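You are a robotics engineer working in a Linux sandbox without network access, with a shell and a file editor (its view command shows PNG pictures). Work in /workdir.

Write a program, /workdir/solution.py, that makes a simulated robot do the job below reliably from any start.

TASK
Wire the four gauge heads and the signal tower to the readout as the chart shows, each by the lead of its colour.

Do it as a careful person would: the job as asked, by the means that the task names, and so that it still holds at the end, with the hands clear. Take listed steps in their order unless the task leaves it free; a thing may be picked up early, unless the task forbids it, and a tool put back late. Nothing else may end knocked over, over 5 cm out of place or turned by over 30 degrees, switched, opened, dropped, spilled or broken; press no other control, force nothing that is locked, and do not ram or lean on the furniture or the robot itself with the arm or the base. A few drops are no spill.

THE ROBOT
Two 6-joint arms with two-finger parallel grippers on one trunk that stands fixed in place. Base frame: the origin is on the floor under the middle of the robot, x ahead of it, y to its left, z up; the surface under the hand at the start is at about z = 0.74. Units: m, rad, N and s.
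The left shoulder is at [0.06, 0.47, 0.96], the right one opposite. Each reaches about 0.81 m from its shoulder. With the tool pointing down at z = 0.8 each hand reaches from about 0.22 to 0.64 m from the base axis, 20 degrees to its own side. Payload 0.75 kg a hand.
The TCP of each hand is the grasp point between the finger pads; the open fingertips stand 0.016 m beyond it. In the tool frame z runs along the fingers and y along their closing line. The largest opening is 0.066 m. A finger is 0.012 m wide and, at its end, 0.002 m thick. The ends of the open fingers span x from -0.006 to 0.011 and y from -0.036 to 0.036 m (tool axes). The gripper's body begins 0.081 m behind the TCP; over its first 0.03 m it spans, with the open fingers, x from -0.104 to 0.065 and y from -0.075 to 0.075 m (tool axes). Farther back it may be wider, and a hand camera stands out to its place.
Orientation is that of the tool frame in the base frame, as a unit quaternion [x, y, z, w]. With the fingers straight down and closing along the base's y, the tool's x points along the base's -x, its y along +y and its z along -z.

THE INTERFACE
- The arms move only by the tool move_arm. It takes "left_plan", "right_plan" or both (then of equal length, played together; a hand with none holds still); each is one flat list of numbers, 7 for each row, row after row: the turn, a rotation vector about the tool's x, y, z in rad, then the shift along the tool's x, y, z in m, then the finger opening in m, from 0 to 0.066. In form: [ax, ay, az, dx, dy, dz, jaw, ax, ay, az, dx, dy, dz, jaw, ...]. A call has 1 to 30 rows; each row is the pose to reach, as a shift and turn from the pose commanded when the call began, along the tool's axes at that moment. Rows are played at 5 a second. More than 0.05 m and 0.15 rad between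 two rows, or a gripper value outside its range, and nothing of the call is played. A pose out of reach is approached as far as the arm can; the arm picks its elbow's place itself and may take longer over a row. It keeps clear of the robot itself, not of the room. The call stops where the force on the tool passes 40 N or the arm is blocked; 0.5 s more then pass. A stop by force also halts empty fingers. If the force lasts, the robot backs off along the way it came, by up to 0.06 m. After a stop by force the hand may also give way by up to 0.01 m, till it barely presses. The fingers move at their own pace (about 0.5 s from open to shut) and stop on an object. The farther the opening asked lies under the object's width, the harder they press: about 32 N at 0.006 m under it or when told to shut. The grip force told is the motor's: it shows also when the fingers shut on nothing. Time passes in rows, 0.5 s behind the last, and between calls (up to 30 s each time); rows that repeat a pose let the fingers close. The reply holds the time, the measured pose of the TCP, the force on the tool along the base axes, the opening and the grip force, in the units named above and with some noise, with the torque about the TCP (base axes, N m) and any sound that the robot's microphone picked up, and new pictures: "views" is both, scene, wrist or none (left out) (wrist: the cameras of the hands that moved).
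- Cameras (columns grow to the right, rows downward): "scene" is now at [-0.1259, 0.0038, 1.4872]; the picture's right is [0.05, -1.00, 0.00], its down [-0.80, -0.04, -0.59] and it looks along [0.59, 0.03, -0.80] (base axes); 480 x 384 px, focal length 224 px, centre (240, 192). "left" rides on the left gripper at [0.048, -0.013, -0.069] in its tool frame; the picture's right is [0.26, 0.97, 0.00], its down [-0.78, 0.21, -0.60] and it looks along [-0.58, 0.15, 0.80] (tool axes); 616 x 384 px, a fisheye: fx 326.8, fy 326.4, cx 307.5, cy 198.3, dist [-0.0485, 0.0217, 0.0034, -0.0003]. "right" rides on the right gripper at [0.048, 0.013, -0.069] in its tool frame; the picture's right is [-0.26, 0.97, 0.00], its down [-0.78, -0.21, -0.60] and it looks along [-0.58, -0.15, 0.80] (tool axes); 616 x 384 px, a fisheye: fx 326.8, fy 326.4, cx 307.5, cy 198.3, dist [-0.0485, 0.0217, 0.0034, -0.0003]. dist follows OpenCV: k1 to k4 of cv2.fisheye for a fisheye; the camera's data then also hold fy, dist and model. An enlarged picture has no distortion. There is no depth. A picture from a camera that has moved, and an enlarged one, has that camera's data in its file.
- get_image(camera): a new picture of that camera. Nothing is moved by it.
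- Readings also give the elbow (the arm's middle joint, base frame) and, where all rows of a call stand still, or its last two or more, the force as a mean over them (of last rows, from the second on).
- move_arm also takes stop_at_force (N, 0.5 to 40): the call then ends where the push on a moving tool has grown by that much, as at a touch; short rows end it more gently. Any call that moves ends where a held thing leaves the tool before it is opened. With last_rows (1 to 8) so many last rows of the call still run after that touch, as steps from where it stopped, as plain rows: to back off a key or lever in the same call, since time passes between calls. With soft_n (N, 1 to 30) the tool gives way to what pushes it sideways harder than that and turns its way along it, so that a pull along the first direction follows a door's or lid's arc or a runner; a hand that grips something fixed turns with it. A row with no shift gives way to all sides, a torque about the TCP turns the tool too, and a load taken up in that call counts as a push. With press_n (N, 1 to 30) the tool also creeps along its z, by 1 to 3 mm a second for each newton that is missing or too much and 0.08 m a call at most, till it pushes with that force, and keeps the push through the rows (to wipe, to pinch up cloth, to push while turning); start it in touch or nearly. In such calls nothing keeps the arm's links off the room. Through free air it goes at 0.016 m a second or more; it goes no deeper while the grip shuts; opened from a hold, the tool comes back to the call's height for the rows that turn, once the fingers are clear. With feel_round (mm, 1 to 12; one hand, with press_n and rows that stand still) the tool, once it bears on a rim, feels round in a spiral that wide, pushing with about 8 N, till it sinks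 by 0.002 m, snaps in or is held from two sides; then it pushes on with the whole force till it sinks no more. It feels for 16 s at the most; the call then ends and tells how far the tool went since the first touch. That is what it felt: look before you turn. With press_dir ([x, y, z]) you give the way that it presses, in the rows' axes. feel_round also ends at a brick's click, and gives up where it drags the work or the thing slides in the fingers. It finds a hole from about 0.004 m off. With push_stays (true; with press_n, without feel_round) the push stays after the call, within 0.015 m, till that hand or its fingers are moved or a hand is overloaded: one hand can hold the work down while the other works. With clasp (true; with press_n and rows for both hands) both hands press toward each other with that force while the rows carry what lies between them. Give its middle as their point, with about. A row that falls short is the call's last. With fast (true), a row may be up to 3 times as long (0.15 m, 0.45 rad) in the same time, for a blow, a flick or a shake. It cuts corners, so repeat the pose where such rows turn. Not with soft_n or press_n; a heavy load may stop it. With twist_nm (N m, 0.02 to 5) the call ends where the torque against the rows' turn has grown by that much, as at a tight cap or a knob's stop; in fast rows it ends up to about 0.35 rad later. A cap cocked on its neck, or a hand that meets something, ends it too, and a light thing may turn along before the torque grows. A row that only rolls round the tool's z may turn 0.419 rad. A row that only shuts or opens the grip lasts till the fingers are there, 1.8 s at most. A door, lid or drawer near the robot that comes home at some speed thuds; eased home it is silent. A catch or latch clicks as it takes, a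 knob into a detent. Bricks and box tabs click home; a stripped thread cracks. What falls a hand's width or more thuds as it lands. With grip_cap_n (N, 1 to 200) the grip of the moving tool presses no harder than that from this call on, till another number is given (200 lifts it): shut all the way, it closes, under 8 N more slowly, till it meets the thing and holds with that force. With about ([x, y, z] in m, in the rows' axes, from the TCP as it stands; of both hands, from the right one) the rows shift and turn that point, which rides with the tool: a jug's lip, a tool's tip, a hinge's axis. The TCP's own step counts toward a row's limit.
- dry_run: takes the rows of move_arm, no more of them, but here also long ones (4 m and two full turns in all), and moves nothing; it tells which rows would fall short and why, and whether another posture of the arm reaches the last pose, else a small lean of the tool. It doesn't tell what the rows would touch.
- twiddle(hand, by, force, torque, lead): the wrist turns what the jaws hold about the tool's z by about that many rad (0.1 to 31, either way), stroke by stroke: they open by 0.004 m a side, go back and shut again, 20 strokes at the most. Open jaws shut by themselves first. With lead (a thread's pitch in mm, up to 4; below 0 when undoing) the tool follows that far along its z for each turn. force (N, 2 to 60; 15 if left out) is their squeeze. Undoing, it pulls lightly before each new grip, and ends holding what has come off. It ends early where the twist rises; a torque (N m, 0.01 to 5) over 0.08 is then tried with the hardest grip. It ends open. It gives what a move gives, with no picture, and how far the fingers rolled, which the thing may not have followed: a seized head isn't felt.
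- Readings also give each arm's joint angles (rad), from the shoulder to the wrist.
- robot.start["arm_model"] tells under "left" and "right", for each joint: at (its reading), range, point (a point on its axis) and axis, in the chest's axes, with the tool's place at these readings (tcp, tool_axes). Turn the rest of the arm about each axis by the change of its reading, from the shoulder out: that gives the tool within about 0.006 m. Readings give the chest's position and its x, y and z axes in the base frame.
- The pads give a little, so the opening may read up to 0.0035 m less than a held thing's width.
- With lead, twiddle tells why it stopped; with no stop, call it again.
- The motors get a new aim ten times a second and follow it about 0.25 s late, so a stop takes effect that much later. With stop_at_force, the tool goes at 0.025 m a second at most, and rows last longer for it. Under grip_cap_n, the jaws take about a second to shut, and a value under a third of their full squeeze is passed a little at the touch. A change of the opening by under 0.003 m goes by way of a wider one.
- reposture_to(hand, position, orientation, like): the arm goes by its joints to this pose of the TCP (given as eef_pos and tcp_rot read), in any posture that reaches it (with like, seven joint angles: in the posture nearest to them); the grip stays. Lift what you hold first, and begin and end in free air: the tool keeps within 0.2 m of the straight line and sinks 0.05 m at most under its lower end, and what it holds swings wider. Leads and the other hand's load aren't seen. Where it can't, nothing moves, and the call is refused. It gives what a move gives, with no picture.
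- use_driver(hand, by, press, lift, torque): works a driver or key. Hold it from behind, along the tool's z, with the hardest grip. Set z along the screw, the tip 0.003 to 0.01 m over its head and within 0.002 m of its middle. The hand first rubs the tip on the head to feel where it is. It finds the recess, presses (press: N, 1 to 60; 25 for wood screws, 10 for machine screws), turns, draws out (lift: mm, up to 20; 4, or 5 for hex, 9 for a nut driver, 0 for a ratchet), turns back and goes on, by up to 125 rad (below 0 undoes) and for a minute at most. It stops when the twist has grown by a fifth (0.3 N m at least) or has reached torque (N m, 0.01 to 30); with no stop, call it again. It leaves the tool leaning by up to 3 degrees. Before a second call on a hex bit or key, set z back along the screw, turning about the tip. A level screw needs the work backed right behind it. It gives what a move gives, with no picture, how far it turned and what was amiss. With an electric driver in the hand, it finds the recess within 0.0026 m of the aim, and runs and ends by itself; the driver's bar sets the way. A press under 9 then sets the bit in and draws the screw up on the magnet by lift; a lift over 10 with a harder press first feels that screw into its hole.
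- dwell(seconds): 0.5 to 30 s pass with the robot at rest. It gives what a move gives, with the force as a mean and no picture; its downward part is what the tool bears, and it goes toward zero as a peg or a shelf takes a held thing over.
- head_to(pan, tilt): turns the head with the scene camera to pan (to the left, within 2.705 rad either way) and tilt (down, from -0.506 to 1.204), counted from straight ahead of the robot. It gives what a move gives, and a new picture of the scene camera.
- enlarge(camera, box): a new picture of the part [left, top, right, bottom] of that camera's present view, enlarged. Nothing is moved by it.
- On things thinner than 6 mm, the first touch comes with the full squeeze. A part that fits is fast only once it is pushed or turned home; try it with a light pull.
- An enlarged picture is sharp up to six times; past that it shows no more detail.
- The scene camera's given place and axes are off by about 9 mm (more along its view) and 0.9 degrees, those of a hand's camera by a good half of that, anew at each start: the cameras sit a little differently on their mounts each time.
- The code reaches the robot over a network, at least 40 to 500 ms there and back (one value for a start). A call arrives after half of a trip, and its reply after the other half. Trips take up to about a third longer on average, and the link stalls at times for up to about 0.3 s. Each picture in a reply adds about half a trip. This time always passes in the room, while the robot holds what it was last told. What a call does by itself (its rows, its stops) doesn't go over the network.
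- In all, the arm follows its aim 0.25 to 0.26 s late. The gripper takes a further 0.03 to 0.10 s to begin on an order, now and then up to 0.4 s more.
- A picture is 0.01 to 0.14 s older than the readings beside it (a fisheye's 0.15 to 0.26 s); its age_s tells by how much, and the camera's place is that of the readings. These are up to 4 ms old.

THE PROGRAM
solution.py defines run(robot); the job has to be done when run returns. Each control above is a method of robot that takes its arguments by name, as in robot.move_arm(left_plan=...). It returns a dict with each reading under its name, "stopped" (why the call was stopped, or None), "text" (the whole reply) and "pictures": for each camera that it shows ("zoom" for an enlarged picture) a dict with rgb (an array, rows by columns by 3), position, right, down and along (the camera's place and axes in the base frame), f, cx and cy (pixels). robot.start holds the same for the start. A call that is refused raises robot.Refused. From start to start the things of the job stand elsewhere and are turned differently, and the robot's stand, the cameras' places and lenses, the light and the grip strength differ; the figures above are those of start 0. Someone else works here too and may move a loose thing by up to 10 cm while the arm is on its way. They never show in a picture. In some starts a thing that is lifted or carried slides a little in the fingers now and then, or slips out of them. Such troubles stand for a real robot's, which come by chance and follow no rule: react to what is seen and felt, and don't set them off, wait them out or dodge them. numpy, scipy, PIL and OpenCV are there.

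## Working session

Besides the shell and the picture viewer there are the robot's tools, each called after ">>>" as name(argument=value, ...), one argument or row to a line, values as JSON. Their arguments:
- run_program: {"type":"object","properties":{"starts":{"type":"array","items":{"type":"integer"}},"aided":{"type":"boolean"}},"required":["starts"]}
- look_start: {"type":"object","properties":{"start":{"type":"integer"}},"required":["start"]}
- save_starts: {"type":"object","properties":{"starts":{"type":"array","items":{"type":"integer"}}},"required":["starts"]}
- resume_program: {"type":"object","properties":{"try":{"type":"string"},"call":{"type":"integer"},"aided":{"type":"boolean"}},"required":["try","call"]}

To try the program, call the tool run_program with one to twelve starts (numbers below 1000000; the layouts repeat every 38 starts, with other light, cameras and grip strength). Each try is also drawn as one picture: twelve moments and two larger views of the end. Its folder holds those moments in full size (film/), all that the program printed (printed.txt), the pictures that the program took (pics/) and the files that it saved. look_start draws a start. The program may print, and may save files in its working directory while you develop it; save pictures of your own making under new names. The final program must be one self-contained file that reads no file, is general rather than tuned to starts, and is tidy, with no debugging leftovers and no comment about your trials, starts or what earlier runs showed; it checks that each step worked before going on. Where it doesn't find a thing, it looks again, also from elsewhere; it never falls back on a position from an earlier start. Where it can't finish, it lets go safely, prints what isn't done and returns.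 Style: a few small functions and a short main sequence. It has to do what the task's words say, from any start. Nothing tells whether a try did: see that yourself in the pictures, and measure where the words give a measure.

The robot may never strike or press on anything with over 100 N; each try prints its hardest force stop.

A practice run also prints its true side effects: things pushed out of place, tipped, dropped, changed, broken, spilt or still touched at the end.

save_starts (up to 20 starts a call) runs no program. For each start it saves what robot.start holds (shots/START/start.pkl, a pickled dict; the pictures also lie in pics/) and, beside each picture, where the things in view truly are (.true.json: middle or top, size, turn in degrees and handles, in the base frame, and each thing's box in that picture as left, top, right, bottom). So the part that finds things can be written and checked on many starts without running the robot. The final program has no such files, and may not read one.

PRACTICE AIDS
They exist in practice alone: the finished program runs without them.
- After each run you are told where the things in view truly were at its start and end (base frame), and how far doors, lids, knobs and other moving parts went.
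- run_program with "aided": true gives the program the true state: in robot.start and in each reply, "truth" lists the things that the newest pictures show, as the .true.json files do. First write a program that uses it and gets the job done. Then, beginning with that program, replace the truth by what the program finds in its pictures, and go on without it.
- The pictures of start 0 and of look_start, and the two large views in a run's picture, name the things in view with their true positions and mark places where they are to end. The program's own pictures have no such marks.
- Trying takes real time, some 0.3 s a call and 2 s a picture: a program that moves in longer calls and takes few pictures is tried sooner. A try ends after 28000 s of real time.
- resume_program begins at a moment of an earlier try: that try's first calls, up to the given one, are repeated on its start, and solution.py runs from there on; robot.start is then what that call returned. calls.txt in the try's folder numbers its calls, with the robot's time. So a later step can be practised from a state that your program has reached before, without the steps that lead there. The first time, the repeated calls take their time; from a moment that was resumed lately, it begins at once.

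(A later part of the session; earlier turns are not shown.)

```bash
cd /workdir && cat src/a_geometry.py src/c_arm.py
```

```text
"""Wires the gauge heads and the signal tower to the readout as the chart shows.

Poses are 4x4 matrices in the base frame. A socket's frame lies in its mouth, x pointing
inward. A plug's frame lies in its front face, x along the pin, so the two coincide once the
plug is home. A hand's frame lies between the fingertips, x away from its camera, z up the fingers.
"""
import itertools
import re
from collections.abc import Callable
from contextlib import suppress
from dataclasses import dataclass
from functools import cache

import cv2
import numpy as np
from scipy.optimize import least_squares, linear_sum_assignment
from scipy.spatial.transform import Rotation

TABLE_Z = 0.74
SOCKET_Z = TABLE_Z + 0.03
PLATFORM_EDGE, PLATFORM_Z = 0.18, 0.835
PIN, BODY, BOOT, CABLE = 0.013, 0.028, 0.010, 0.45
PLUG_RADIUS, PORT_PITCH = 0.00735, 0.046
PORT_RING = ((0.0091, -1),)                # (radius, +1 if lighter inside) on the readout
HEAD_RING = ((0.0086, 1), (0.0064, -1))    # the same on a gauge head or the tower
HUES = {"red": 0, "yellow": 48, "green": 135, "blue": 218}
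COLOURS = (*HUES, "black")

# Shapes are boxes, each (low corner, high corner) in the frame of the socket.
READOUT_SHAPE = ((0, -0.125, -0.03), (0.12, 0.125, 0.09))
PLUG_SHAPE = ((-0.05, -0.008, -0.008), (0, 0.008, 0.008))
LOW_HEAD = [((0, -0.044, -0.03), (0.089, 0.044, 0.04)), ((0.02, -0.04, 0), (0.07, 0.04, 0.064)),
            ((0.037, -0.008, 0), (0.053, 0.008, 0.085))]
TALL_HEAD = LOW_HEAD[:2] + [((0.022, -0.021, 0), (0.088, 0.021, 0.118))]
HEAD_MIDDLE = (0.045, 0, 0)
TOWER = [((0, -0.029, -0.03), (0.089, 0.029, 0.04)), ((0.027, -0.018, 0), (0.063, 0.018, 0.118))]


class Setback(Exception):
    """A step did not work; the job goes on from a fresh look."""


# ---------------------------------------------------------------- geometry

def frame(turn=(0, 0, 0), place=(0, 0, 0)):
    result = np.eye(4)
    result[:3, :3] = cv2.Rodrigues(np.asarray(turn, float))[0]
    result[:3, 3] = place
    return result


def pose(x=0.0, y=0.0, z=0.0, yaw=0.0, roll=0.0, tilt=0.0):
    """Angles in degrees; a positive tilt raises the x axis."""
    turn = Rotation.from_euler("ZXY", [yaw, roll, -tilt], degrees=True)
    return frame(turn.as_rotvec(), (x, y, z))


def turn_of(matrix):
    return Rotation.from_matrix(matrix[:3, :3]).as_rotvec()


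def yaw_of(matrix):
    return np.degrees(np.arctan2(matrix[1, 0], matrix[0, 0]))


def apply(matrix, points):
    return np.asarray(points) @ matrix[:3, :3].T + matrix[:3, 3]


def distance(a, b):
    return np.linalg.norm(a[:3, 3] - b[:3, 3])


def unit(vectors):
    return vectors / (np.linalg.norm(vectors, axis=-1, keepdims=True) + 1e-12)


def lattice(xs, ys, zs=(0.0,)):
    return np.array(list(itertools.product(xs, ys, zs)), float)


def circles(*sections):
    """Points on circles about the x axis, each given as (x, radius)."""
    angles = np.linspace(0, 2 * np.pi, 72, endpoint=False)
    return np.vstack([np.stack([np.full(72, x), r * np.cos(angles), r * np.sin(angles)], 1)
                      for x, r in sections])


def levelled(matrix):
    return pose(*matrix[:3, 3], yaw_of(matrix))


def middle_of(plug):
    return apply(plug, (-BODY / 2, 0, 0))


def between(start, end, step):
    """Evenly spaced poses after start, up to end."""
    turn, shift = turn_of(inverse(start) @ end), (inverse(start) @ end)[:3, 3]
    count = int(max(np.linalg.norm(shift) / step, np.linalg.norm(turn) / 0.14)) + 1
    return [start @ frame(turn * k / count, shift * k / count) for k in range(1, count + 1)]


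def clearance(points, boxes):
    """The least distance from points to boxes, each (pose, low corner, high corner); below 0 inside."""
    least = np.inf
    for at, low, high in boxes:
        local = apply(inverse(at), points)
        beyond = np.maximum(low - local, local - high)
        gaps = np.linalg.norm(np.maximum(beyond, 0), axis=-1) + np.minimum(beyond.max(-1), 0)
        least = np.minimum(least, gaps.min(-1))
    return least


inverse = np.linalg.inv


# ---------------------------------------------------------------- an arm

FINGERTIP = frame((0, np.pi, 0), (0.0075, 0, 0.0165))      # the hand's frame in the tool's
STICTION = np.array([3.5, 12, 7, 4, 4, 2]) * 1e-3           # rad that a joint trails its aim
STIFFNESS = np.array([66, 200, 235, 52, 110, 9])            # N m a rad
REACH = 0.6                                                 # from the shoulder to the wrist
WIDE, AJAR, SHUT = 0.066, 0.029, 0.0


@cache
def hand_points(opening):
    """Points on the fingers, the gripper's body, its cameras and the wrist."""
    parts = [lattice((-0.012, 0.025), np.linspace(-0.075, 0.075, 11), (0.09, 0.118)),
             lattice((0.045, 0.065, 0.085, 0.105), (-0.025, 0, 0.025), (0.115, 0.155)),
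             lattice((-0.058, -0.041), (-0.027, 0, 0.027), (0.08, 0.105)),
             lattice((-0.035, 0.035), (-0.035, 0.035), (0.16, 0.2, 0.25))]
    for height in (0, 0.008, 0.016, 0.025, 0.035, 0.045, 0.055, 0.065, 0.078):
        grown = min(height, 0.065)
        side = opening / 2 + 0.002 + 0.28 * grown
        parts.append(lattice(np.linspace(-0.31 * grown, 0.009 + 0.41 * grown, 4), (-side, side), (height,)))
    return np.vstack(parts)


class Arm:
    """An arm with soft joints whose readings are off by errors that calibration finds."""

    def __init__(self, robot, side):
        model, chest = robot.start["arm_model"][side], np.array(robot.start["chest position"])
        axes, points, self.rest, self.limits = (np.delete(model[key], 2, 0)
                                                for key in ("axis", "point", "at", "range"))
        self.axes, self.points = unit(axes), points + chest
        self.tool_at_rest = frame(turn_of(np.transpose(model["tool_axes"])), model["tcp"] + chest)
        self.robot, self.side, self.sign = robot, side, 1 if side == "left" else -1
        self.take(robot.start)
        self.aim, self.aim_known, self.jaw = self.tool, True, WIDE
        self.mount = inverse(self.tool @ FINGERTIP) @ given_pose(robot.start["pictures"][side])
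        self.errors = np.zeros(12)                           # joint offsets, base shift, camera turn
        self.lags = np.array([-STICTION, STICTION])          # when turning back, and forth

    def chain(self, angles):
        """The tool's pose at these angles, and its Jacobian."""
        link, axes, points = np.eye(4), [], []
        for axis, point, angle in zip(self.axes, self.points, angles - self.rest):
            axes.append(link[:3, :3] @ axis)
            points.append(apply(link, point))
            joint = frame(axis * angle)
            joint[:3, 3] = point - joint[:3, :3] @ point
            link = link @ joint
        tool = link @ self.tool_at_rest
        return tool, np.hstack([axes, np.cross(axes, tool[:3, 3] - points)]).T

    def unchain(self, goal, angles):
        for _ in range(25):
            tool, jacobian = self.chain(angles)
            miss = np.r_[turn_of(goal[:3, :3] @ tool[:3, :3].T), goal[:3, 3] - tool[:3, 3]]
            if np.abs(miss).max() < 1e-5:
                break
            step = np.linalg.solve(jacobian.T @ jacobian + 1e-5 * np.eye(6), jacobian.T @ miss)
            angles = angles + step * min(1, 0.5 / np.abs(step).max())
        return angles

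    def hand_at(self, angles):
        return frame(place=self.errors[6:9]) @ self.chain(angles + self.errors[:6])[0] @ FINGERTIP

    def camera_at(self, angles):
        return self.hand_at(angles) @ frame(self.errors[9:]) @ self.mount

    def angles_for(self, hand, near):
        tool = frame(place=-self.errors[6:9]) @ hand @ inverse(FINGERTIP)
        return self.unchain(tool, near + self.errors[:6]) - self.errors[:6]

    def strain(self, angles, push):
        """How far each joint gives when the fingertips push with that force."""
        tool, jacobian = self.chain(angles + self.errors[:6])
        return jacobian.T @ np.r_[np.cross(tool[:3, :3] @ FINGERTIP[:3, 3], push), push] / STIFFNESS

    def wrist(self, hand):
        """The way from the shoulder to the wrist."""
        return apply(hand, (0.0075, 0, 0.216)) - self.points[1]

    def posture(self, hand):
        """Joint angles well within the arm's range that put the hand there, or None."""
        wrist = self.wrist(hand)
        if not 0.12 < np.linalg.norm(wrist) < REACH + 0.01:
            return None
        heading = np.arctan2(wrist[1], wrist[0]) * self.axes[0, 2]
        angles = np.array([heading, 0.4, 1.2, 0, 1.3, 0])
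        tool, jacobian = self.chain(angles)
        angles[5] = turn_of(hand @ inverse(tool @ FINGERTIP)) @ jacobian[:3, 5]
        angles = (self.angles_for(hand, angles) + np.pi) % (2 * np.pi) - np.pi
        within = np.all((angles > self.limits[:, 0] + 0.05) & (angles < self.limits[:, 1] - 0.05))
        easy = angles[2] > 0.25 and abs(angles[3]) < 2 and angles[4] > 0.2 and abs(angles[5]) < 2.9
        return angles if within and easy and distance(self.hand_at(angles), hand) < 0.001 else None

    @property
    def hand(self):
        return self.hand_at(self.angles)

    @property
    def holding(self):
        return self.jaw == SHUT and self.opening > 0.001

    def take(self, reply):
        self.tool = frame(Rotation.from_quat(reply[self.side + "_tcp_rot"]).as_rotvec(),
                          reply[self.side + "_eef_pos"])
        self.angles = self.unchain(self.tool, np.delete(reply[self.side + "_joint angles"], 2))
        self.opening, self.force = reply[self.side + "_opening"], np.array(reply[self.side + "_force"])
        self.clicked = bool(re.search(r"heard:.*(snap|click)", reply.get("text", "")))

    def play(self, rows):
        plan = [float(value) for row in rows for value in (*turn_of(row), *row[:3, 3], self.jaw)]
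        reply = self.robot.move_arm(**{self.side + "_plan": plan})
        self.take(reply)
        self.aim = frame(turn_of(self.aim @ rows[-1]), apply(self.aim, rows[-1][:3, 3]))
        if reply["stopped"] or re.search("commanded pose is now|out of reach", reply["text"]):
            self.aim, self.aim_known = self.tool, False
            raise Setback(f"the {self.side} arm fell short ({reply['stopped'] or 'out of reach'})")

    def renew_aim(self):
        """In free air: commands the present pose outright, since rows count from the last command."""
        self.aim, self.aim_known = self.tool, True
        self.take(self.robot.reposture_to(
            hand=self.side, position=self.aim[:3, 3].tolist(), like=np.insert(self.angles, 2, 0).tolist(),
            orientation=Rotation.from_matrix(self.aim[:3, :3]).as_quat().tolist()))

    def send(self, postures):
        """Aims the joints at each posture in turn."""
        aims = [self.aim]
        for angles in np.clip(postures, self.limits[:, 0] + 0.05, self.limits[:, 1] - 0.02):
            aims += between(aims[-1], self.chain(angles)[0], 0.048)
        aims = aims[1:] + aims[-1:]
        for first in range(0, len(aims), 30):
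            self.play(inverse(self.aim) @ aims[first:first + 30])

    def follow(self, path, learn=0.0, push=(0, 0, 0)):
        """Moves the hand along poses; each joint is led by its lag, and by what a push asks of it."""
        postures = [self.angles]
        for hand in path:
            postures.append(self.angles_for(hand, postures[-1]))
        forth = np.clip((postures[-1] - postures[-2]) / 0.003 + 0.5, 0, 1)
        lead = self.lags[0] * (1 - forth) + self.lags[1] * forth + self.strain(postures[-1], push)
        self.send(np.array(postures[1:]) + lead)
        gain = learn * np.array([0.7, 1, 0.8, 0.5, 0.5, 0.5]) * np.where([forth < 0.25, forth > 0.75], 1, 0.4)
        self.lags = np.sort(np.clip(self.lags + gain * (postures[-1] - self.angles), -0.04, 0.04), 0)

    def go(self, hand, learn=0.0):
        self.follow(between(self.hand, hand, 0.02), learn)

    def grip(self, opening):
        self.jaw = opening
        self.play([np.eye(4)] * 3)

    def look(self):
        return View(self.robot.get_image(camera=self.side)["pictures"][self.side], self.camera_at(self.angles))

    def look_at(self, point, width):
        """An enlarged picture, that many metres wide, round a point."""
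        view = View(self.robot.start["pictures"][self.side], self.camera_at(self.angles))
        half = min(view.focal[0] * width / 2 / np.linalg.norm(point - view.camera[:3, 3]), 150)
        middle = np.clip(view.project(point), half, np.array(view.rgb.shape[1::-1]) - half)
        reply = self.robot.enlarge(camera=self.side, box=np.r_[middle - half, middle + half].round().tolist())
        return View(reply["pictures"]["zoom"], view.camera)
```

```bash
cd /workdir && cat src/b_vision.py src/d_calibration.py
```

```text
# ---------------------------------------------------------------- pictures

def given_pose(picture):
    result = frame(place=picture["position"])
    axes = np.array([picture["right"], picture["down"], picture["along"]]).T
    result[:3, :3] = Rotation.from_matrix(axes).as_matrix()
    return result


class View:
    """A picture with its lens and the pose of its camera."""

    def __init__(self, picture, camera):
        self.rgb = np.asarray(picture["rgb"], np.float32)
        self.camera = camera
        self.focal = np.array([picture["f"], picture.get("fy", picture["f"])])
        self.centre = np.array([picture["cx"], picture["cy"]]) - 0.5
        self.fisheye = picture["dist"] if picture.get("model") == "fisheye" else None

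    def stretch(self, angle):
        return np.polyval([*self.fisheye[::-1], 1], angle ** 2)

    def project(self, points):
        local = apply(inverse(self.camera), points)
        across, depth = local[..., :2], local[..., 2:]
        if self.fisheye is None:
            return self.centre + self.focal * across / np.maximum(depth, 1e-3)
        angle = np.arctan2(np.linalg.norm(across, axis=-1, keepdims=True), depth)
        return self.centre + self.focal * unit(across) * angle * self.stretch(angle)

    def rays(self, pixels):
        """Unit directions in the camera's frame."""
        flat = (np.asarray(pixels) - self.centre) / self.focal
        radius = np.linalg.norm(flat, axis=-1, keepdims=True)
        angle = np.arctan(radius)
        if self.fisheye is not None:
            for _ in range(8):
                angle = radius / self.stretch(angle)
        return np.concatenate([unit(flat) * np.sin(angle), np.cos(angle)], -1)

    def on_level(self, pixel, z):
        ray = self.camera[:3, :3] @ self.rays(pixel)
        return self.camera[:3, 3] + ray * (z - self.camera[2, 3]) / min(ray[2], -1e-3)

    def plane(self, corner, right, down, size):
        """The picture as it lies on a plane; right and down are the steps of one pixel."""
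        columns, rows = np.meshgrid(np.arange(size[0]), np.arange(size[1]))
        points = corner + columns[..., None] * np.array(right) + rows[..., None] * np.array(down)
        return cv2.remap(self.rgb, self.project(points).astype(np.float32), None, cv2.INTER_LINEAR)


def sample(image, pixels):
    return cv2.remap(image, pixels.astype(np.float32), None, cv2.INTER_LINEAR,
                     borderMode=cv2.BORDER_REPLICATE)


def blur(image, sigma):
    return cv2.GaussianBlur(image.astype(np.float32), (0, 0), sigma)


def ramp(values, zero, one):
    return np.clip((values - zero) / (one - zero), 0, 1).astype(np.float32)


def morph(mask, operation, size):
    kernel = cv2.getStructuringElement(cv2.MORPH_ELLIPSE, (size, size))
    return cv2.morphologyEx(mask.astype(np.uint8), operation, kernel) > 0


def blobs(mask):
    """The label image, and (label, left, top, width, height, area) of each connected part."""
    count, labels, stats, _ = cv2.connectedComponentsWithStats(mask.astype(np.uint8))
    return labels, [(k, *stats[k]) for k in range(1, count)]


def likeness(rgb, colour):
    """From 0 to 1: how much each pixel looks like a lead of that colour."""
    hue, saturation, value = cv2.split(cv2.cvtColor(rgb, cv2.COLOR_RGB2HSV))
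    strength = saturation * value / (value + 6)
    if colour == "black":
        return ramp(value / (np.percentile(value[::4, ::4], 93) + 1), 0.62, 0.2) * ramp(strength, 0.5, 0.33)
    off = np.abs((hue - HUES[colour] + 180) % 360 - 180)
    floor = 0.45 if colour == "yellow" else 0.33
    return ramp(strength, floor, floor + 0.28) * ramp(off, 32, 22)


# ---------------------------------------------------------------- fitting shapes to edges

def outline(view, at, corners, count=72):
    """Points round the silhouette of a convex shape, and their outward normals in the picture."""
    pixels = view.project(apply(at, corners))
    ring = cv2.convexHull(pixels.astype(np.float32), returnPoints=False).ravel()
    ring = np.append(ring, ring[0])
    walked = np.r_[0, np.cumsum(np.linalg.norm(np.diff(pixels[ring], axis=0), axis=1))]
    stops = np.linspace(0, walked[-1], count, endpoint=False)
    points = np.stack([np.interp(stops, walked, corners[ring, k]) for k in range(3)], 1)
    pixels = view.project(apply(at, points))
    normals = unit((np.roll(pixels, -1, 0) - np.roll(pixels, 1, 0))[:, ::-1] * (1, -1))
    return points, normals * np.sign(np.sum(normals * (pixels - pixels.mean(0))))


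def search_shape(view, parts, guess, spread, scale):
    """The change of pose, in units of spread, that gives the most contrast across the outlines."""
    rng = np.random.default_rng(0)
    edges = [(*outline(view, guess, corners, 36), blur(field, max(0.6, 0.0005 * scale)))
             for corners, field in parts]
    best = np.zeros((1, 6))
    for width, count in ((1.2, 4000), (0.35, 1500), (0.12, 1000)):
        tries = best[np.arange(count) % len(best)] + rng.normal(0, width, (count, 6))
        tries[:len(best)] = best
        tries *= spread > 0
        turns = Rotation.from_rotvec(tries[:, :3] * spread[:3]).as_matrix()
        score = -0.003 * np.sum(tries ** 2, 1)
        for points, normals, field in edges:
            moved = points @ turns.transpose(0, 2, 1) + (tries[:, 3:] * spread[3:])[:, None]
            pixels, step = view.project(apply(guess, moved)), normals * max(1.2, 0.001 * scale)
            contrast = sample(field, pixels - step) - sample(field, pixels + step)
            score += np.clip(contrast, -0.1, 0.6).mean(1) / len(edges)
        best = tries[np.argsort(-score)[:20]]
    return best[0]


def nearest_edges(field, pixels, normals, reach):
    """How far along each normal the field falls most steeply, and by how much it falls there."""
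    steps = np.linspace(-reach, reach, 41)
    line = pixels[:, None] + normals[:, None] * steps[:, None]
    fall = sample(field, line - normals[:, None]) - sample(field, line + normals[:, None])
    peak = np.argmax(np.sqrt(np.maximum(fall, 0)) * (1 - 0.3 * (steps / reach) ** 2), 1)
    for _ in range(4):
        near = np.clip(peak[:, None] + (-1, 0, 1), 0, 40)
        peak = np.clip(peak + np.argmax(np.take_along_axis(fall, near, 1), 1) - 1, 0, 40)
    return steps[peak], fall[np.arange(len(peak)), peak] * (peak % 40 > 0)


def fit_shape(view, parts, guess, spread):
    """Fits convex parts, each (corners, field that is high inside it), near a guessed pose.

    spread holds the doubt about the guess: three turns and three shifts in its own axes.
    Returns the pose and the share of the outline that lies on an edge.
    """
    spread = np.array(spread, float)
    scale = view.focal[0] / distance(view.camera, guess)
    tolerance = max(0.5, 0.00022 * scale)

    def placed(change):
        return guess @ frame(*np.split(change * spread, 2))

    change = search_shape(view, parts, guess, spread, scale)
    fields = [blur(field, max(0.5, 0.00008 * scale)) for _, field in parts]
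    for reach in (0.0014, 0.001, 0.001, 0.0007, 0.0007, 0.0006, 0.0006):
        normal, pull, found = np.eye(6), -change, []
        for (corners, _), field in zip(parts, fields):
            points, normals = outline(view, placed(change), corners)
            pixels = view.project(apply(placed(change), points))
            miss, fall = nearest_edges(field, pixels, normals, max(2.0, reach * scale))
            nudged = [view.project(apply(placed(change + d), points)) for d in np.eye(6) * 1e-3]
            slopes = np.sum((np.array(nudged) - pixels) * normals, 2) * 1e3
            weight = np.clip(fall / 0.08 - 0.4, 0, 1) / (1 + (miss / tolerance) ** 2)
            weighted = slopes * weight / tolerance ** 2
            normal, pull = normal + weighted @ slopes.T, pull + weighted @ miss
            found.append((fall > 0.05) & (np.abs(miss) < 1.6 * tolerance))
        change = change + np.linalg.solve(normal, pull)
    return placed(change), np.mean(found)


def fit_ring(view, ring, guess, spread):
    grey = view.rgb.mean(2)
    around = sample(grey, view.project(apply(guess, circles((0, 0.004), (0, 0.008), (0, 0.012))))[None])
    grey = grey / (np.percentile(around, 95) + 5)
    return fit_shape(view, [(circles((0, r)), sign * grey) for r, sign in ring], guess, spread)


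def fit_plug(view, colour, guess, spread):
    bevel = 0.0007
    body = circles((0, PLUG_RADIUS - bevel), (-bevel, PLUG_RADIUS),
                   (bevel - BODY, PLUG_RADIUS), (-BODY, PLUG_RADIUS - bevel))
    boot = circles((-BODY, 0.0051), (-BODY - BOOT, 0.0032))
    dark = -0.6 * np.log(view.rgb.max(2) + 12)
    field = dark if colour == "black" else likeness(view.rgb, colour)
    return fit_shape(view, [(body, field), (boot, dark)], guess, spread)


# ---------------------------------------------------------------- sockets, labels and the chart

@dataclass(eq=False)
class Socket:
    at: np.ndarray
    ring: tuple
    word: np.ndarray
    shape: list
    colour: str = ""
    done: bool = False
    lost: bool = False             # it may have moved since it was last seen
    origin: np.ndarray = None      # where it stood before it was shoved
    heft: float = 1.0              # how much harder than is usual for its kind it slides
    patience: int = 8              # how many more shoves it is worth


def ring_marks(view):
    """(kind of ring, middle pixel, long diameter) of all that is shaped like a socket's ring."""
    grey = blur(view.rgb.mean(2), 0.5)
    ground = cv2.medianBlur(np.clip(grey, 0, 255).astype(np.uint8), 61) + 2.0
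    ratio = cv2.resize(grey / ground, None, fx=2, fy=2, interpolation=cv2.INTER_CUBIC)
    masks = [(HEAD_RING, ratio > level) for level in (1.5, 1.25, 1.8, 1.05, 0.85)]
    masks += [(PORT_RING, ratio < level) for level in (0.7, 0.55, 0.85)]
    marks = []
    for ring, mask in masks:
        contours, links = cv2.findContours(mask.astype(np.uint8), cv2.RETR_CCOMP, cv2.CHAIN_APPROX_NONE)
        for k, contour in enumerate(contours):
            if links[0, k, 3] >= 0 or not 45 < len(contour) < 400:
                continue
            middle, (short, long), angle = cv2.fitEllipse(contour)
            local = (contour[:, 0] - middle) @ frame((0, 0, np.radians(angle)))[:2, :2]
            if not short > 0.3 * long or np.std(np.linalg.norm(2 * local / (short, long), axis=1)) > 0.05:
                continue
            pixel = np.array(middle) / 2 - 0.25
            if all(np.linalg.norm(pixel - other) > 5 or long / 2 > 1.2 * size for _, other, size in marks):
                marks.append((ring, pixel, long / 2))
    return marks


def word_image(ink, shortest):
    """The letters in a patch of ink, levelled and scaled to one size; None if there are none."""
    ink = np.clip(ink / (np.percentile(ink, 99) + 1e-6), 0, 1).astype(np.float32)
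    labels, parts = blobs(ink > 0.5)
    letters = np.isin(labels, [k for k, x, y, w, h, area in parts
                               if h >= shortest and area > 0.2 * w * h and min(x, y) > 0
                               and x + w < ink.shape[1] and y + h < ink.shape[0]])
    rows, columns = np.nonzero(letters)
    if len(rows) < 3 * shortest ** 2:
        return None
    slope = min(np.linspace(-0.3, 0.3, 61),
                key=lambda s: np.ptp(np.percentile(rows - s * columns, (3, 97))))
    top, bottom = np.percentile(rows - slope * columns, (2, 98))
    left, right = np.percentile(columns, (0.3, 99.7))
    x, y = np.meshgrid(left + (right - left) * np.linspace(-0.03, 1.03, 120),
                       top + (bottom - top) * np.linspace(-0.1, 1.1, 24))
    return blur(sample(ink, np.dstack([x, y + slope * x])), 1.0)


def word_match(a, b):
    scores = []
    for slant in np.linspace(-0.4, 0.4, 9):
        shear = np.array([[1, slant, 3 - 12 * slant], [0, 1, 1]])
        scores.append(cv2.matchTemplate(cv2.warpAffine(a, shear, (126, 26)), b, cv2.TM_CCOEFF_NORMED).max())
    return max(scores)


def read_label(view, at, ring):
    half, step = (0.025 if ring is PORT_RING else 0.05), 0.0004
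    grey = view.plane(apply(at, (0, half, 0.036)), -step * at[:3, 1], (0, 0, -step),
                      (int(2 * half / step), 72)).mean(2)
    operation = cv2.MORPH_BLACKHAT if ring is PORT_RING else cv2.MORPH_TOPHAT
    return word_image(cv2.morphologyEx(grey, operation, np.ones((17, 17), np.uint8)), 10)


def shape_behind(view, at):
    """The shape of a socket's device, by what stands on its housing."""
    lamp, arm, housing = (sample(view.rgb, view.project(apply(at, points))[None]) + 1 for points in (
        lattice((0.045,), (-0.008, 0, 0.008), np.linspace(0.06, 0.11, 8)),
        lattice((0.07, 0.075, 0.08), (-0.01, -0.008, 0.008, 0.01), (0.075, 0.08)),
        lattice((0.005, 0.01), (-0.025, -0.02, 0.02, 0.025), (0.04,))))
    if sum(likeness(lamp, colour).mean() for colour in ("red", "green")) > 0.5:
        return TOWER
    warmth = [np.median(rgb[..., 0] / rgb[..., 2]) for rgb in (arm, housing)]
    return LOW_HEAD if warmth[0] > 1.3 * warmth[1] else TALL_HEAD


def find_sockets(view):
    """The empty sockets that show clearly, from left to right."""
    fits, sockets = [], []
    for ring, pixel, diameter in ring_marks(view):
        place = view.on_level(pixel, SOCKET_Z)
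        size = diameter / view.focal[0] * np.linalg.norm(place - view.camera[:3, 3])
        if 0.014 < size < 0.025 and 0.3 < place[0] < 0.8 and abs(place[1]) < 0.7:
            fits += [(*fit_ring(view, ring, pose(*place, yaw), (0, 0, 0.25, 0.001, 0.001, 0)), ring)
                     for yaw in (-20, 20)]
    for at, found, ring in sorted(fits, key=lambda fit: -fit[1]):
        hole = sample(view.rgb, view.project(apply(at, circles((0, 0.003))))[None])
        if (found > 0.72 and abs(yaw_of(at)) < 65 and all(distance(at, other.at) > 0.02 for other in sockets)
                and (hole.mean() < 60 or all(likeness(hole, colour).mean() < 0.5 for colour in HUES))):
            sockets.append(Socket(at, ring, read_label(view, at, ring), shape_behind(view, at)))
    return sorted((socket for socket in sockets if socket.word is not None), key=lambda socket: -socket.at[1, 3])


def facing(left, right):
    """The pose midway between two sockets of one face."""
    (x, y, _), middle = (left.at - right.at)[:3, 3], (left.at + right.at)[:3, 3] / 2
    return left.at if left is right else pose(*middle, np.degrees(np.arctan2(-x, y)))


def find_ports(view, sockets):
    """The readout's row of sockets, filled in where a lead covers a part of a ring."""
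    rings = [socket for socket in sockets if socket.ring is PORT_RING]
    pairs = [(a, b) for a, b in zip(rings, rings[1:]) if abs(distance(a.at, b.at) - PORT_PITCH) < 0.006]
    if not pairs:
        return []
    left, right = pairs[len(pairs) // 2]
    fits = [fit_ring(view, PORT_RING, facing(left, right) @ pose(y=-k * distance(left.at, right.at)),
                     (0, 0, 0.02, 0.002, 0.002, 0)) for k in np.arange(-3.5, 4)]
    row = max((fits[k:k + len(COLOURS)] for k in range(4)), key=lambda row: sum(found for _, found in row))
    ports = [Socket(at, PORT_RING, read_label(view, at, PORT_RING), []) for at, found in row if found > 0.5]
    return [port for port in ports if port.word is not None]


def chart_word(grey, end, length, span):
    """The word beside one end of a drawn lead; span is how far it may reach, in lead lengths."""
    x, y = np.meshgrid(np.arange(*sorted((0, span)), 0.004), np.arange(-0.16, 0.12, 0.004))
    patch = blur(sample(grey, end + x[..., None] * length + y[..., None] * (0, length[0])), 1.2)
    ink = cv2.morphologyEx(patch, cv2.MORPH_BLACKHAT, np.ones((21, 21), np.uint8))
    for line in ((1, 41), (41, 1)):
        ink -= cv2.morphologyEx(ink, cv2.MORPH_OPEN, np.ones(line, np.uint8))
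    return word_image(cv2.morphologyEx(ink, cv2.MORPH_OPEN, np.ones((3, 3), np.uint8)), 12)


def read_chart(view, readout):
    """For each colour whose row shows: the words at the two ends of its drawn lead."""
    step = 0.0008
    rgb = view.plane(apply(readout, (0.2, 0.4, 0.36)), -step * readout[:3, 1], (0, 0, -step), (1000, 500))
    grey, rows = rgb.mean(2), {}
    for colour in COLOURS:
        mask = morph(likeness(rgb, colour) > 0.5, cv2.MORPH_OPEN, 3)
        labels, parts = blobs(mask)
        for k, _, _, width, height, area in parts:
            if not (100 < width < 280 and height < 0.45 * width and area < 0.08 * width ** 2):
                continue
            knobs, ends = blobs(morph(labels == k, cv2.MORPH_OPEN, 11))
            ends = sorted(tuple(np.argwhere(knobs == end[0]).mean(0)[::-1]) for end in ends)
            if len(ends) != 2 or ends[1][0] - ends[0][0] < 0.7 * width:
                continue
            middle, length = np.mean(ends, 0), 1.15 * np.subtract(ends[1], ends[0])
            words = (chart_word(grey, middle - length / 2, length, -0.85),
                     chart_word(grey, middle + length / 2, length, 0.47))
            if all(word is not None for word in words):
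                rows[colour] = words
    return rows


# ---------------------------------------------------------------- leads on the bench

class TopView:
    """Where each colour of lead shows on the bench, from above, at a pixel a millimetre."""

    CORNER = np.array([0.1, -0.7, TABLE_Z + PLUG_RADIUS])

    def __init__(self, view, boxes):
        rgb = view.plane(self.CORNER, (0.001, 0, 0), (0, 0.001, 0), (700, 1400))
        hidden = np.zeros(rgb.shape[:2], np.uint8)
        eye = view.camera[:3, 3]
        for at, low, high in boxes:
            rays = apply(at, lattice(*zip(low, high))) - eye
            shadow = eye + rays * (self.CORNER[2] - eye[2]) / np.minimum(rays[:, 2:], -0.01)
            cv2.fillConvexPoly(hidden, cv2.convexHull(self.pixels(shadow).astype(np.int32)), 1)
        middle = rgb[350:1050:4, 120:380:4].reshape(-1, 3)
        wood = np.median(middle[middle[:, 0] >= 0.6 * np.percentile(middle[:, 0], 97)], 0) + 1
        red, green, blue = cv2.split((blur(rgb, 0.8) + 2) / wood)
        self.bare = ramp(np.abs(np.log(blue / red)), 0.2, 0.1) * ramp(green, 0.2, 0.3)
        labels, parts = blobs(morph(morph(self.bare > 0.5, cv2.MORPH_OPEN, 5), cv2.MORPH_CLOSE, 9))
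        self.inland = morph(np.isin(labels, [part[0] for part in parts if part[5] > 9000]), cv2.MORPH_CLOSE, 31)
        self.maps = {colour: likeness(rgb, colour) for colour in HUES}
        grey = (1 - self.bare) * (1 - np.max(list(self.maps.values()), 0)) * (hidden == 0)
        self.maps["black"], self.metal = grey * ramp(green, 0.65, 0.5), grey * ramp(green, 0.45, 0.6)
        self.clutter = np.max(list(self.maps.values()), 0)

    def pixels(self, points):
        return (points[..., :2] - self.CORNER[:2]) * 1000

    def mean(self, image, at, points):
        return float(sample(image, self.pixels(apply(at, points))[None]).mean())

    def plug_scores(self, colour, middles, yaw):
        own, turn = self.maps[colour], pose(yaw=yaw)[:2, :2]
        pattern = ((own, 1.0, range(-12, 13, 4), (-6, -3, 3, 6)),
                   (own, -0.5, range(-12, 13, 6), (-11, 11)),
                   (own, -0.3, (-21, -18, 18, 21), (-8, 8)),
                   (own, -0.4, (19, 22, 25), (-1, 1)),
                   (self.bare, 0.5, range(-24, 25, 12), (-13, 13)),
                   (self.metal, 0.3, (17, 20, 23), (-1, 1)),
                   (self.maps["black"], 0.3, (-22, -20, -18), (-2, 0, 2)),
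                   (own, 0.2, (-34, -31, -28), (0,)))
        return sum(weight * sample(image, middles[:, None] + lattice(xs, ys)[:, :2] @ turn.T).mean(1)
                   for image, weight, xs, ys in pattern)

    def plugs(self, colour):
        """Poses of the plugs of one colour, the clearest first."""
        thick = morph(morph(self.maps[colour] > 0.4, cv2.MORPH_CLOSE, 7), cv2.MORPH_OPEN, 7)
        middles = np.argwhere(thick & (self.inland | (colour != "black")))[:30000, ::-1]
        if not len(middles):
            return []
        yaws = np.arange(-180, 180, 5)
        scores = np.array([self.plug_scores(colour, middles, yaw) for yaw in yaws])
        found = []
        while scores.max() > 1.6:
            turn, k = np.unravel_index(scores.argmax(), scores.shape)
            found.append(pose(*(self.CORNER + (*middles[k] / 1000, 0)), yaws[turn]) @ pose(BODY / 2))
            scores[:, np.linalg.norm(middles - middles[k], axis=1) < 14] = 0
        return found


@dataclass(eq=False)
class Plug:
    at: np.ndarray
    colour: str
    top: TopView


# ---------------------------------------------------------------- calibration

ARM_DOUBT = np.r_[np.radians([1, 1, 1, 3, 3, 3]), [0.005] * 3, np.radians([0.5] * 3)]
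HEAD_DOUBT = np.r_[np.radians([0.8] * 3), 0.007, 0.007, 0.018]
VIEWPOINTS = ((-0.18, 0.06, 0.19, -10, -10, 38), (-0.12, 0.0, 0.11, 0, -20, 30),
              (-0.13, 0.03, 0.12, 40, -10, 25), (-0.10, 0.05, 0.17, 65, 0, 12),
              (-0.12, 0.15, 0.08, 0, 10, 20), (-0.12, 0.24, 0.12, 10, -15, 15),
              (-0.12, 0.12, 0.12, -45, 0, 30), (-0.10, 0.13, 0.17, -75, 0, 20),
              (-0.19, 0.05, 0.06, -30, 0, 18))


def centre_mount(arm, views):
    """Shifts the hand camera's place so that the open fingertips lie where it sees them."""
    grey = np.max([blur(view.rgb.mean(2), 0.7) for view in views], 0)
    labels, parts = blobs(grey < 0.6 * np.median(grey[:80]))
    fingers = np.isin(labels, [k for k, _, top, _, height, _ in parts if top + height == len(grey)])
    rays = views[0].rays(np.argwhere(fingers)[:, ::-1]) @ arm.mount[:3, :3].T
    rays, eye = rays / -rays[:, 2:], arm.mount[:3, 3]
    x, y, _ = (eye + rays * eye[2]).T
    tips = [rays[np.argmin(np.where(side * y > 0, x + 0.5 * side * y, 1))] for side in (1, -1)]
    seen_from = -np.mean(tips, 0) * arm.opening / (tips[0][1] - tips[1][1])
    if np.linalg.norm(seen_from - eye) < 0.025:
        arm.mount[:3, 3] = seen_from


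def match_rings(view, marks, sockets, doubt):
    """(ray in the camera, socket) for the marks that one small turn of the camera explains."""
    seen = view.rays([pixel for _, pixel, _ in marks])
    places = apply(inverse(view.camera), [socket.at[:3, 3] for socket in sockets])
    expected, sizes = unit(places), 0.018 * view.focal[0] / np.linalg.norm(places, axis=1)
    pairs = np.array([(m, s) for m, (ring, _, size) in enumerate(marks) for s, socket in enumerate(sockets)
                      if ring is socket.ring and 0.7 < size / sizes[s] < 1.4
                      and np.linalg.norm(seen[m] - expected[s]) < 3 * doubt])
    best, most = [], 1.0
    for two in itertools.combinations(pairs, 2):
        m, s = np.transpose(two)
        if m[0] != m[1] and s[0] != s[1]:
            turn = Rotation.align_vectors(expected[s], seen[m])[0]
            miss = np.linalg.norm(turn.apply(seen[pairs[:, 0]]) - expected[pairs[:, 1]], axis=1) / 0.03
            score = np.maximum(1 - miss ** 2, 0).sum() - 0.2 * (turn.magnitude() / doubt) ** 2
            if score > most:
                best, most = pairs[miss < 1], score
    return [(seen[m], sockets[s]) for m, s in best]


def adjust(bench, sightings):
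    """Fits the errors of the arms and of the scene camera to (arm, angles, matched rings)."""
    rays = apply(inverse(bench.camera), [socket.at[:3, 3] for socket in bench.sockets])
    doubts = np.r_[HEAD_DOUBT, ARM_DOUBT, ARM_DOUBT]

    def misses(scaled):
        bench.camera_error, bench.arms[0].errors, bench.arms[1].errors = np.split(scaled * doubts, (6, 18))
        camera = bench.camera
        for socket, ray in zip(bench.sockets, rays @ camera[:3, :3].T):
            socket.at[:3, 3] = camera[:3, 3] + ray * (SOCKET_Z - camera[2, 3]) / ray[2]
        found = [(distance(a.at, b.at) - PORT_PITCH) / 0.0003 for a, b in zip(bench.ports, bench.ports[1:])]
        for arm, angles, matches in sightings:
            into_camera = inverse(arm.camera_at(angles))
            for ray, socket in matches:
                found.extend((unit(apply(into_camera, socket.at[:3, 3])) - ray) / 0.005)
        return np.r_[scaled, np.arcsinh(found)]

    start = np.r_[bench.camera_error, bench.arms[0].errors, bench.arms[1].errors] / doubts
    misses(start + least_squares(lambda step: misses(start + step), 0 * start, method="lm", ftol=1e-3).x)


def calibrate(bench):
    """Each hand looks at the sockets from several sides, which shows how its readings are off."""
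    sightings = []
    adjust(bench, sightings)
    bench.align_ports(bench.ports)
    for arm, port in zip(bench.arms, (bench.ports[0], bench.ports[-1])):
        mirror = (1, arm.sign, 1, arm.sign, arm.sign, 1)
        hands = [port.at @ pose(*np.multiply(viewpoint, mirror)) for viewpoint in VIEWPOINTS]
        shots = [(angles, view := arm.look(), ring_marks(view)) for angles in bench.tour(arm, hands)]
        centre_mount(arm, [view for _, view, _ in shots])
        known = 0
        for angles, view, marks in sorted(shots, key=lambda shot: -len(shot[2])):
            view.camera = arm.camera_at(angles)
            matches = match_rings(view, marks, bench.sockets, 0.03 if known else 0.09) if marks else []
            if len(matches) >= (2 if known else 5):
                known += 1
                sightings.append((arm, angles, matches))
                adjust(bench, sightings)
        if known < 3:
            raise Setback(f"the {arm.side} hand saw too few sockets")
```

```bash
cd /workdir && cat src/e_bench.py
```

```text
# ---------------------------------------------------------------- the bench

TABLE = (np.eye(4), (0, -1, 0), (1, 1, TABLE_Z))
PLATFORM = (np.eye(4), (-0.3, -0.8, 0.6), (PLATFORM_EDGE, 0.8, PLATFORM_Z))


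class Bench:
    """The arms, the sockets and what the scene camera last saw."""

    def __init__(self, robot):
        self.robot = robot
        self.arms = [Arm(robot, "left"), Arm(robot, "right")]
        self.overview = robot.head_to(pan=0, tilt=0.9)["pictures"]["scene"]
        self.camera_error = np.zeros(6)
        self.ports, self.heads, self.plugs = [], [], []
        self.readout = self.top = None

    @property
    def camera(self):
        return given_pose(self.overview) @ frame(*np.split(self.camera_error, 2))

    @property
    def sockets(self):
        return self.ports + self.heads

    def empty(self, colour):
        return [socket for socket in self.sockets if socket.colour == colour and not socket.done]

    def loose(self, colour):
        return [plug for plug in self.plugs if plug.colour == colour]

    def devices(self, moved=()):
        """Boxes round the devices; moved gives the poses of those heads that are to stand elsewhere."""
        places = {head: head.at for head in self.heads} | dict(moved)
        boxes = [(at, *box) for head, at in places.items() for box in head.shape]
        return boxes if self.readout is None else [(self.readout, *READOUT_SHAPE), *boxes]

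    def obstacles(self, moved=()):
        return [PLATFORM, *self.devices(moved), *((s.at, *PLUG_SHAPE) for s in self.sockets if s.done)]

    def photograph(self, far_point):
        """A sharp picture of the bench up to a point, put together from enlargements."""
        self.overview = self.robot.get_image(camera="scene")["pictures"]["scene"]
        whole, tile = View(self.overview, self.camera), np.array([80, 64])
        corners = whole.project([(0.2, 0.5, TABLE_Z), (0.2, -0.5, TABLE_Z), far_point])
        counts = np.ceil(np.ptp(corners, axis=0) / tile).astype(int)
        first = np.array([corners[:2, 0].mean(), corners[:2, 1].mean()]) - counts * tile * (0.5, 1)
        first = np.clip(first.astype(int), 0, whole.rgb.shape[1::-1] - counts * tile)
        pictures, tiles = [], []
        for left, top in first + lattice(*map(range, counts))[:, :2].astype(int) * tile:
            box = np.r_[left, top, (left, top) + tile]
            pictures.append(self.robot.enlarge(camera="scene", box=box.tolist())["pictures"]["zoom"])
            rgb = pictures[-1]["rgb"].astype(np.float32)
            small = cv2.resize(rgb, tile, interpolation=cv2.INTER_AREA).sum(2) + 1
            gains = whole.rgb[box[1]:box[3], box[0]:box[2]].sum(2) / small
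            tiles.append(rgb * np.median(gains[small >= small.mean()]))
        rgb = np.hstack([np.vstack(column) for column in np.split(np.array(tiles), counts[0])])
        return View({**pictures[0], "rgb": rgb}, self.camera)

    def travel(self, arm, goal, lowest=0.9, load=np.zeros((0, 3))):
        """Takes the hand to a pose by the shortest way that keeps clear of things."""
        start, last = arm.hand, arm.posture(goal)
        if last is None:
            raise Setback(f"out of the {arm.side} arm's reach")
        points, boxes = np.vstack([hand_points(max(arm.opening, arm.jaw)), load]), self.obstacles()
        turns = [arm.hand_at(angles) for angles in np.linspace(arm.angles, last, 9)]
        turning = 8 * max(np.linalg.norm(turn_of(inverse(a) @ b)) for a, b in zip(turns, turns[1:]))
        step = 0.03 if len(load) else 0.044

        def way(height, back):
            up, over = (frame(place=(0, 0, max(0, height - end[2, 3]))) @ end for end in (start, goal))
            leave, arrive = up[:3, 3] - (back, 0, 0), over[:3, 3] - back * levelled(goal)[:3, 0]
            count = int(max(np.linalg.norm(arrive - leave) / step, turning / 0.125)) + 2
            across = [frame(turn_of(arm.hand_at(angles)), place) for angles, place
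                      in zip(np.linspace(arm.angles, last, count), np.linspace(leave, arrive, count))]
            stops = [start, up, *across, over, goal]
            return [hand for a, b in zip(stops, stops[1:]) if np.abs(a - b).max() > 1e-3
                    for hand in between(a, b, step)] or [goal]

        def cost(path):
            crowding = sum(max(0, 1 - clearance(apply(hand, points), boxes) / 0.015) ** 3 for hand in path)
            overreach = 30 * max(0, max(np.linalg.norm(arm.wrist(hand)) for hand in path) - REACH)
            return crowding + overreach + sum(distance(a, b) for a, b in zip([start] + path, path))

        arm.follow(min((way(lowest + rise, back) for rise in (0, 0.03, 0.06, 0.1, 0.14)
                        for back in (0, 0.04, 0.09)), key=cost), learn=0.8)
        if distance(arm.hand, goal) > (0.025 if arm.aim_known else 0.1):
            raise Setback(f"the {arm.side} hand did not arrive")

    def park(self, arm):
        self.travel(arm, pose(0.28, 0.5 * arm.sign, 1.03), 0.93)
        if not arm.aim_known:
            arm.renew_aim()

    def tour(self, arm, hands, until=bool):
        """Halts at each of those poses that the hand can safely take, then parks it."""
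        arm.jaw = WIDE
        for hand in hands:
            free = clearance(apply(hand, hand_points(WIDE)), self.obstacles()) > 0.025
            if not until() and free and arm.posture(hand) is not None:
                self.travel(arm, hand, 0.88)
                yield arm.angles
        self.park(arm)

    def align_ports(self, seen):
        """Places the readout and all its sockets by those that were seen."""
        sides = {port: PORT_PITCH * ((len(self.ports) - 1) / 2 - k) for k, port in enumerate(self.ports)}
        self.readout = levelled(facing(seen[0], seen[-1])) @ pose(y=-(sides[seen[0]] + sides[seen[-1]]) / 2)
        for port, side in sides.items():
            port.at = self.readout @ pose(y=side)

    def recognise(self, found):
        """Takes sockets that were seen empty for known ones, by label and place; returns the others."""
        scores = np.array([[word_match(new.word, old.word) + 0.5 * (distance(new.at, old.at) < 0.02 + 0.02 * old.lost)
                            - distance(new.at, old.at) - (new.ring is not old.ring)
                            for old in self.sockets] for new in found]).reshape(-1, len(self.sockets))
        seen = {self.sockets[old]: found[new] for new, old in zip(*linear_sum_assignment(scores, maximize=True))
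                if scores[new, old] > 0.68}
        for socket, sight in seen.items():
            socket.at, socket.done, socket.lost = sight.at, False, False
        if seen.keys() & self.ports:
            self.align_ports([port for port in self.ports if port in seen])
        return [sight for sight in found if sight not in seen.values()]

    def survey(self):
        """Looks where the sockets and the loose plugs are now, and which sockets are empty."""
        view = self.photograph((max(s.at[0, 3] for s in self.sockets) + 0.03, 0, SOCKET_Z + 0.04))
        self.recognise(find_sockets(view))
        self.plugs = []
        self.top = self.note_plugs(view)

    def note_plugs(self, view):
        top = TopView(view, [PLATFORM, *self.devices()])
        for colour in filter(self.empty, COLOURS):
            known = [(s.at, 0.026) for s in self.sockets if s.done and s.colour == colour]
            known += [(plug.at, 0.014) for plug in self.loose(colour)]
            taken = [(view.on_level(view.project(middle_of(at)), TopView.CORNER[2]), reach) for at, reach in known]
            fresh = [at for at in top.plugs(colour)
                     if all(np.linalg.norm(middle_of(at) - place) > reach for place, reach in taken)
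                     and clearance(middle_of(at)[None], self.devices()) > 0.002]
            for at in fresh[:2 - len(taken)]:
                at = fit_plug(view, colour, at, (0, 0, 0.06, 0.0015, 0.0015, 0))[0]
                self.plugs.append(Plug(at, colour, top))
        return top


def assign_colours(bench, chart):
    for end, sockets in enumerate((bench.heads, bench.ports)):
        scores = [[word_match(chart[colour][end], socket.word) if colour in chart else 0.6
                   for colour in COLOURS] for socket in sockets]
        for k, colour in zip(*linear_sum_assignment(scores, maximize=True)):
            sockets[k].colour = COLOURS[colour]


def search_heads(bench):
    """Looks with the hand cameras for the sockets of heads that the scene camera does not show."""
    def complete():
        return sum(not head.lost for head in bench.heads) >= len(COLOURS)

    lost = [head.at for head in bench.heads if head.lost]
    for arm in sorted(bench.arms, key=lambda arm: -arm.sign * (lost[0][1, 3] if lost else -1)):
        own = sorted((head for head in bench.heads if arm.sign * (head.at - bench.readout)[1, 3] > 0),
                     key=lambda head: -arm.sign * head.at[1, 3])
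        places = lost + [head.at @ pose(x, y) for x, y in ((0.12, 0), (0, 0.11), (0, -0.11)) for head in own]
        hands = [place @ pose(yaw=yaw * arm.sign) @ pose(-0.11, 0, 0.155, tilt=22)
                 for place in places for yaw in (-45, -20, 40)]
        if not complete():
            for _ in bench.tour(arm, hands, until=complete):
                found = find_sockets(arm.look_at(apply(arm.hand, (0.045, 0, -0.185)), 0.24))
                fresh = [socket for socket in bench.recognise([s for s in found if s.ring is HEAD_RING])
                         if clearance(apply(socket.at, [HEAD_MIDDLE]), bench.devices()) > 0.02]
                bench.heads += fresh[:len(COLOURS) - len(bench.heads)]
    for head in bench.heads:
        head.lost = False


def search_chart(bench, chart):
    """Reads further rows of the chart with the hand cameras."""
    for arm in bench.arms:
        hands = [bench.readout @ pose(-0.03, side * arm.sign, 0.27, -100 * side * arm.sign, 0, 55)
                 for side in (0.05, 0.15)]
        if len(chart) < len(COLOURS) - 1:
            for _ in bench.tour(arm, hands):
                view = arm.look_at(apply(bench.readout, (0.2, 0, 0.16)), 0.4)
                chart = read_chart(view, bench.readout) | chart
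    return chart


def search_plugs(bench, colour):
    """Looks along the bench with the hand cameras, beginning where most of that lead shows."""
    def complete():
        return len(bench.loose(colour)) >= len(bench.empty(colour))

    shown = (bench.top.maps[colour] * bench.top.inland)[:, :350].sum(1) + 1e-6
    near = TopView.CORNER[1] + np.average(np.arange(len(shown)), weights=shown) / 1000
    for arm in sorted(bench.arms, key=lambda arm: -arm.sign * near):
        hands = [pose(0.29, y * arm.sign, 0.9, -90 * arm.sign)
                 for y in sorted((0.08, 0.2, 0.32, 0.44, 0.56), key=lambda y: abs(y - 0.05 - arm.sign * near))]
        if not complete():
            for _ in bench.tour(arm, hands, until=complete):
                bench.note_plugs(arm.look())


def read_station(bench):
    """Finds the sockets, and from the chart which colour of lead each is to get."""
    for arm in bench.arms:
        bench.park(arm)
    view = bench.photograph((0.85, 0, 1.05))
    sockets = find_sockets(view)
    bench.ports, bench.heads = find_ports(view, sockets), [s for s in sockets if s.ring is HEAD_RING]
    if len(bench.ports) != len(COLOURS) or not bench.heads:
        raise Setback("the readout's sockets are not all in view")
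    calibrate(bench)
    bench.align_ports(bench.ports)
    view.camera = bench.camera
    chart = search_chart(bench, read_chart(view, bench.readout))
    if len(chart) < len(COLOURS) - 1:
        raise Setback("the chart could not be read")
    search_heads(bench)
    assign_colours(bench, chart)
    bench.heads = [head for head in bench.heads if head.colour]
```

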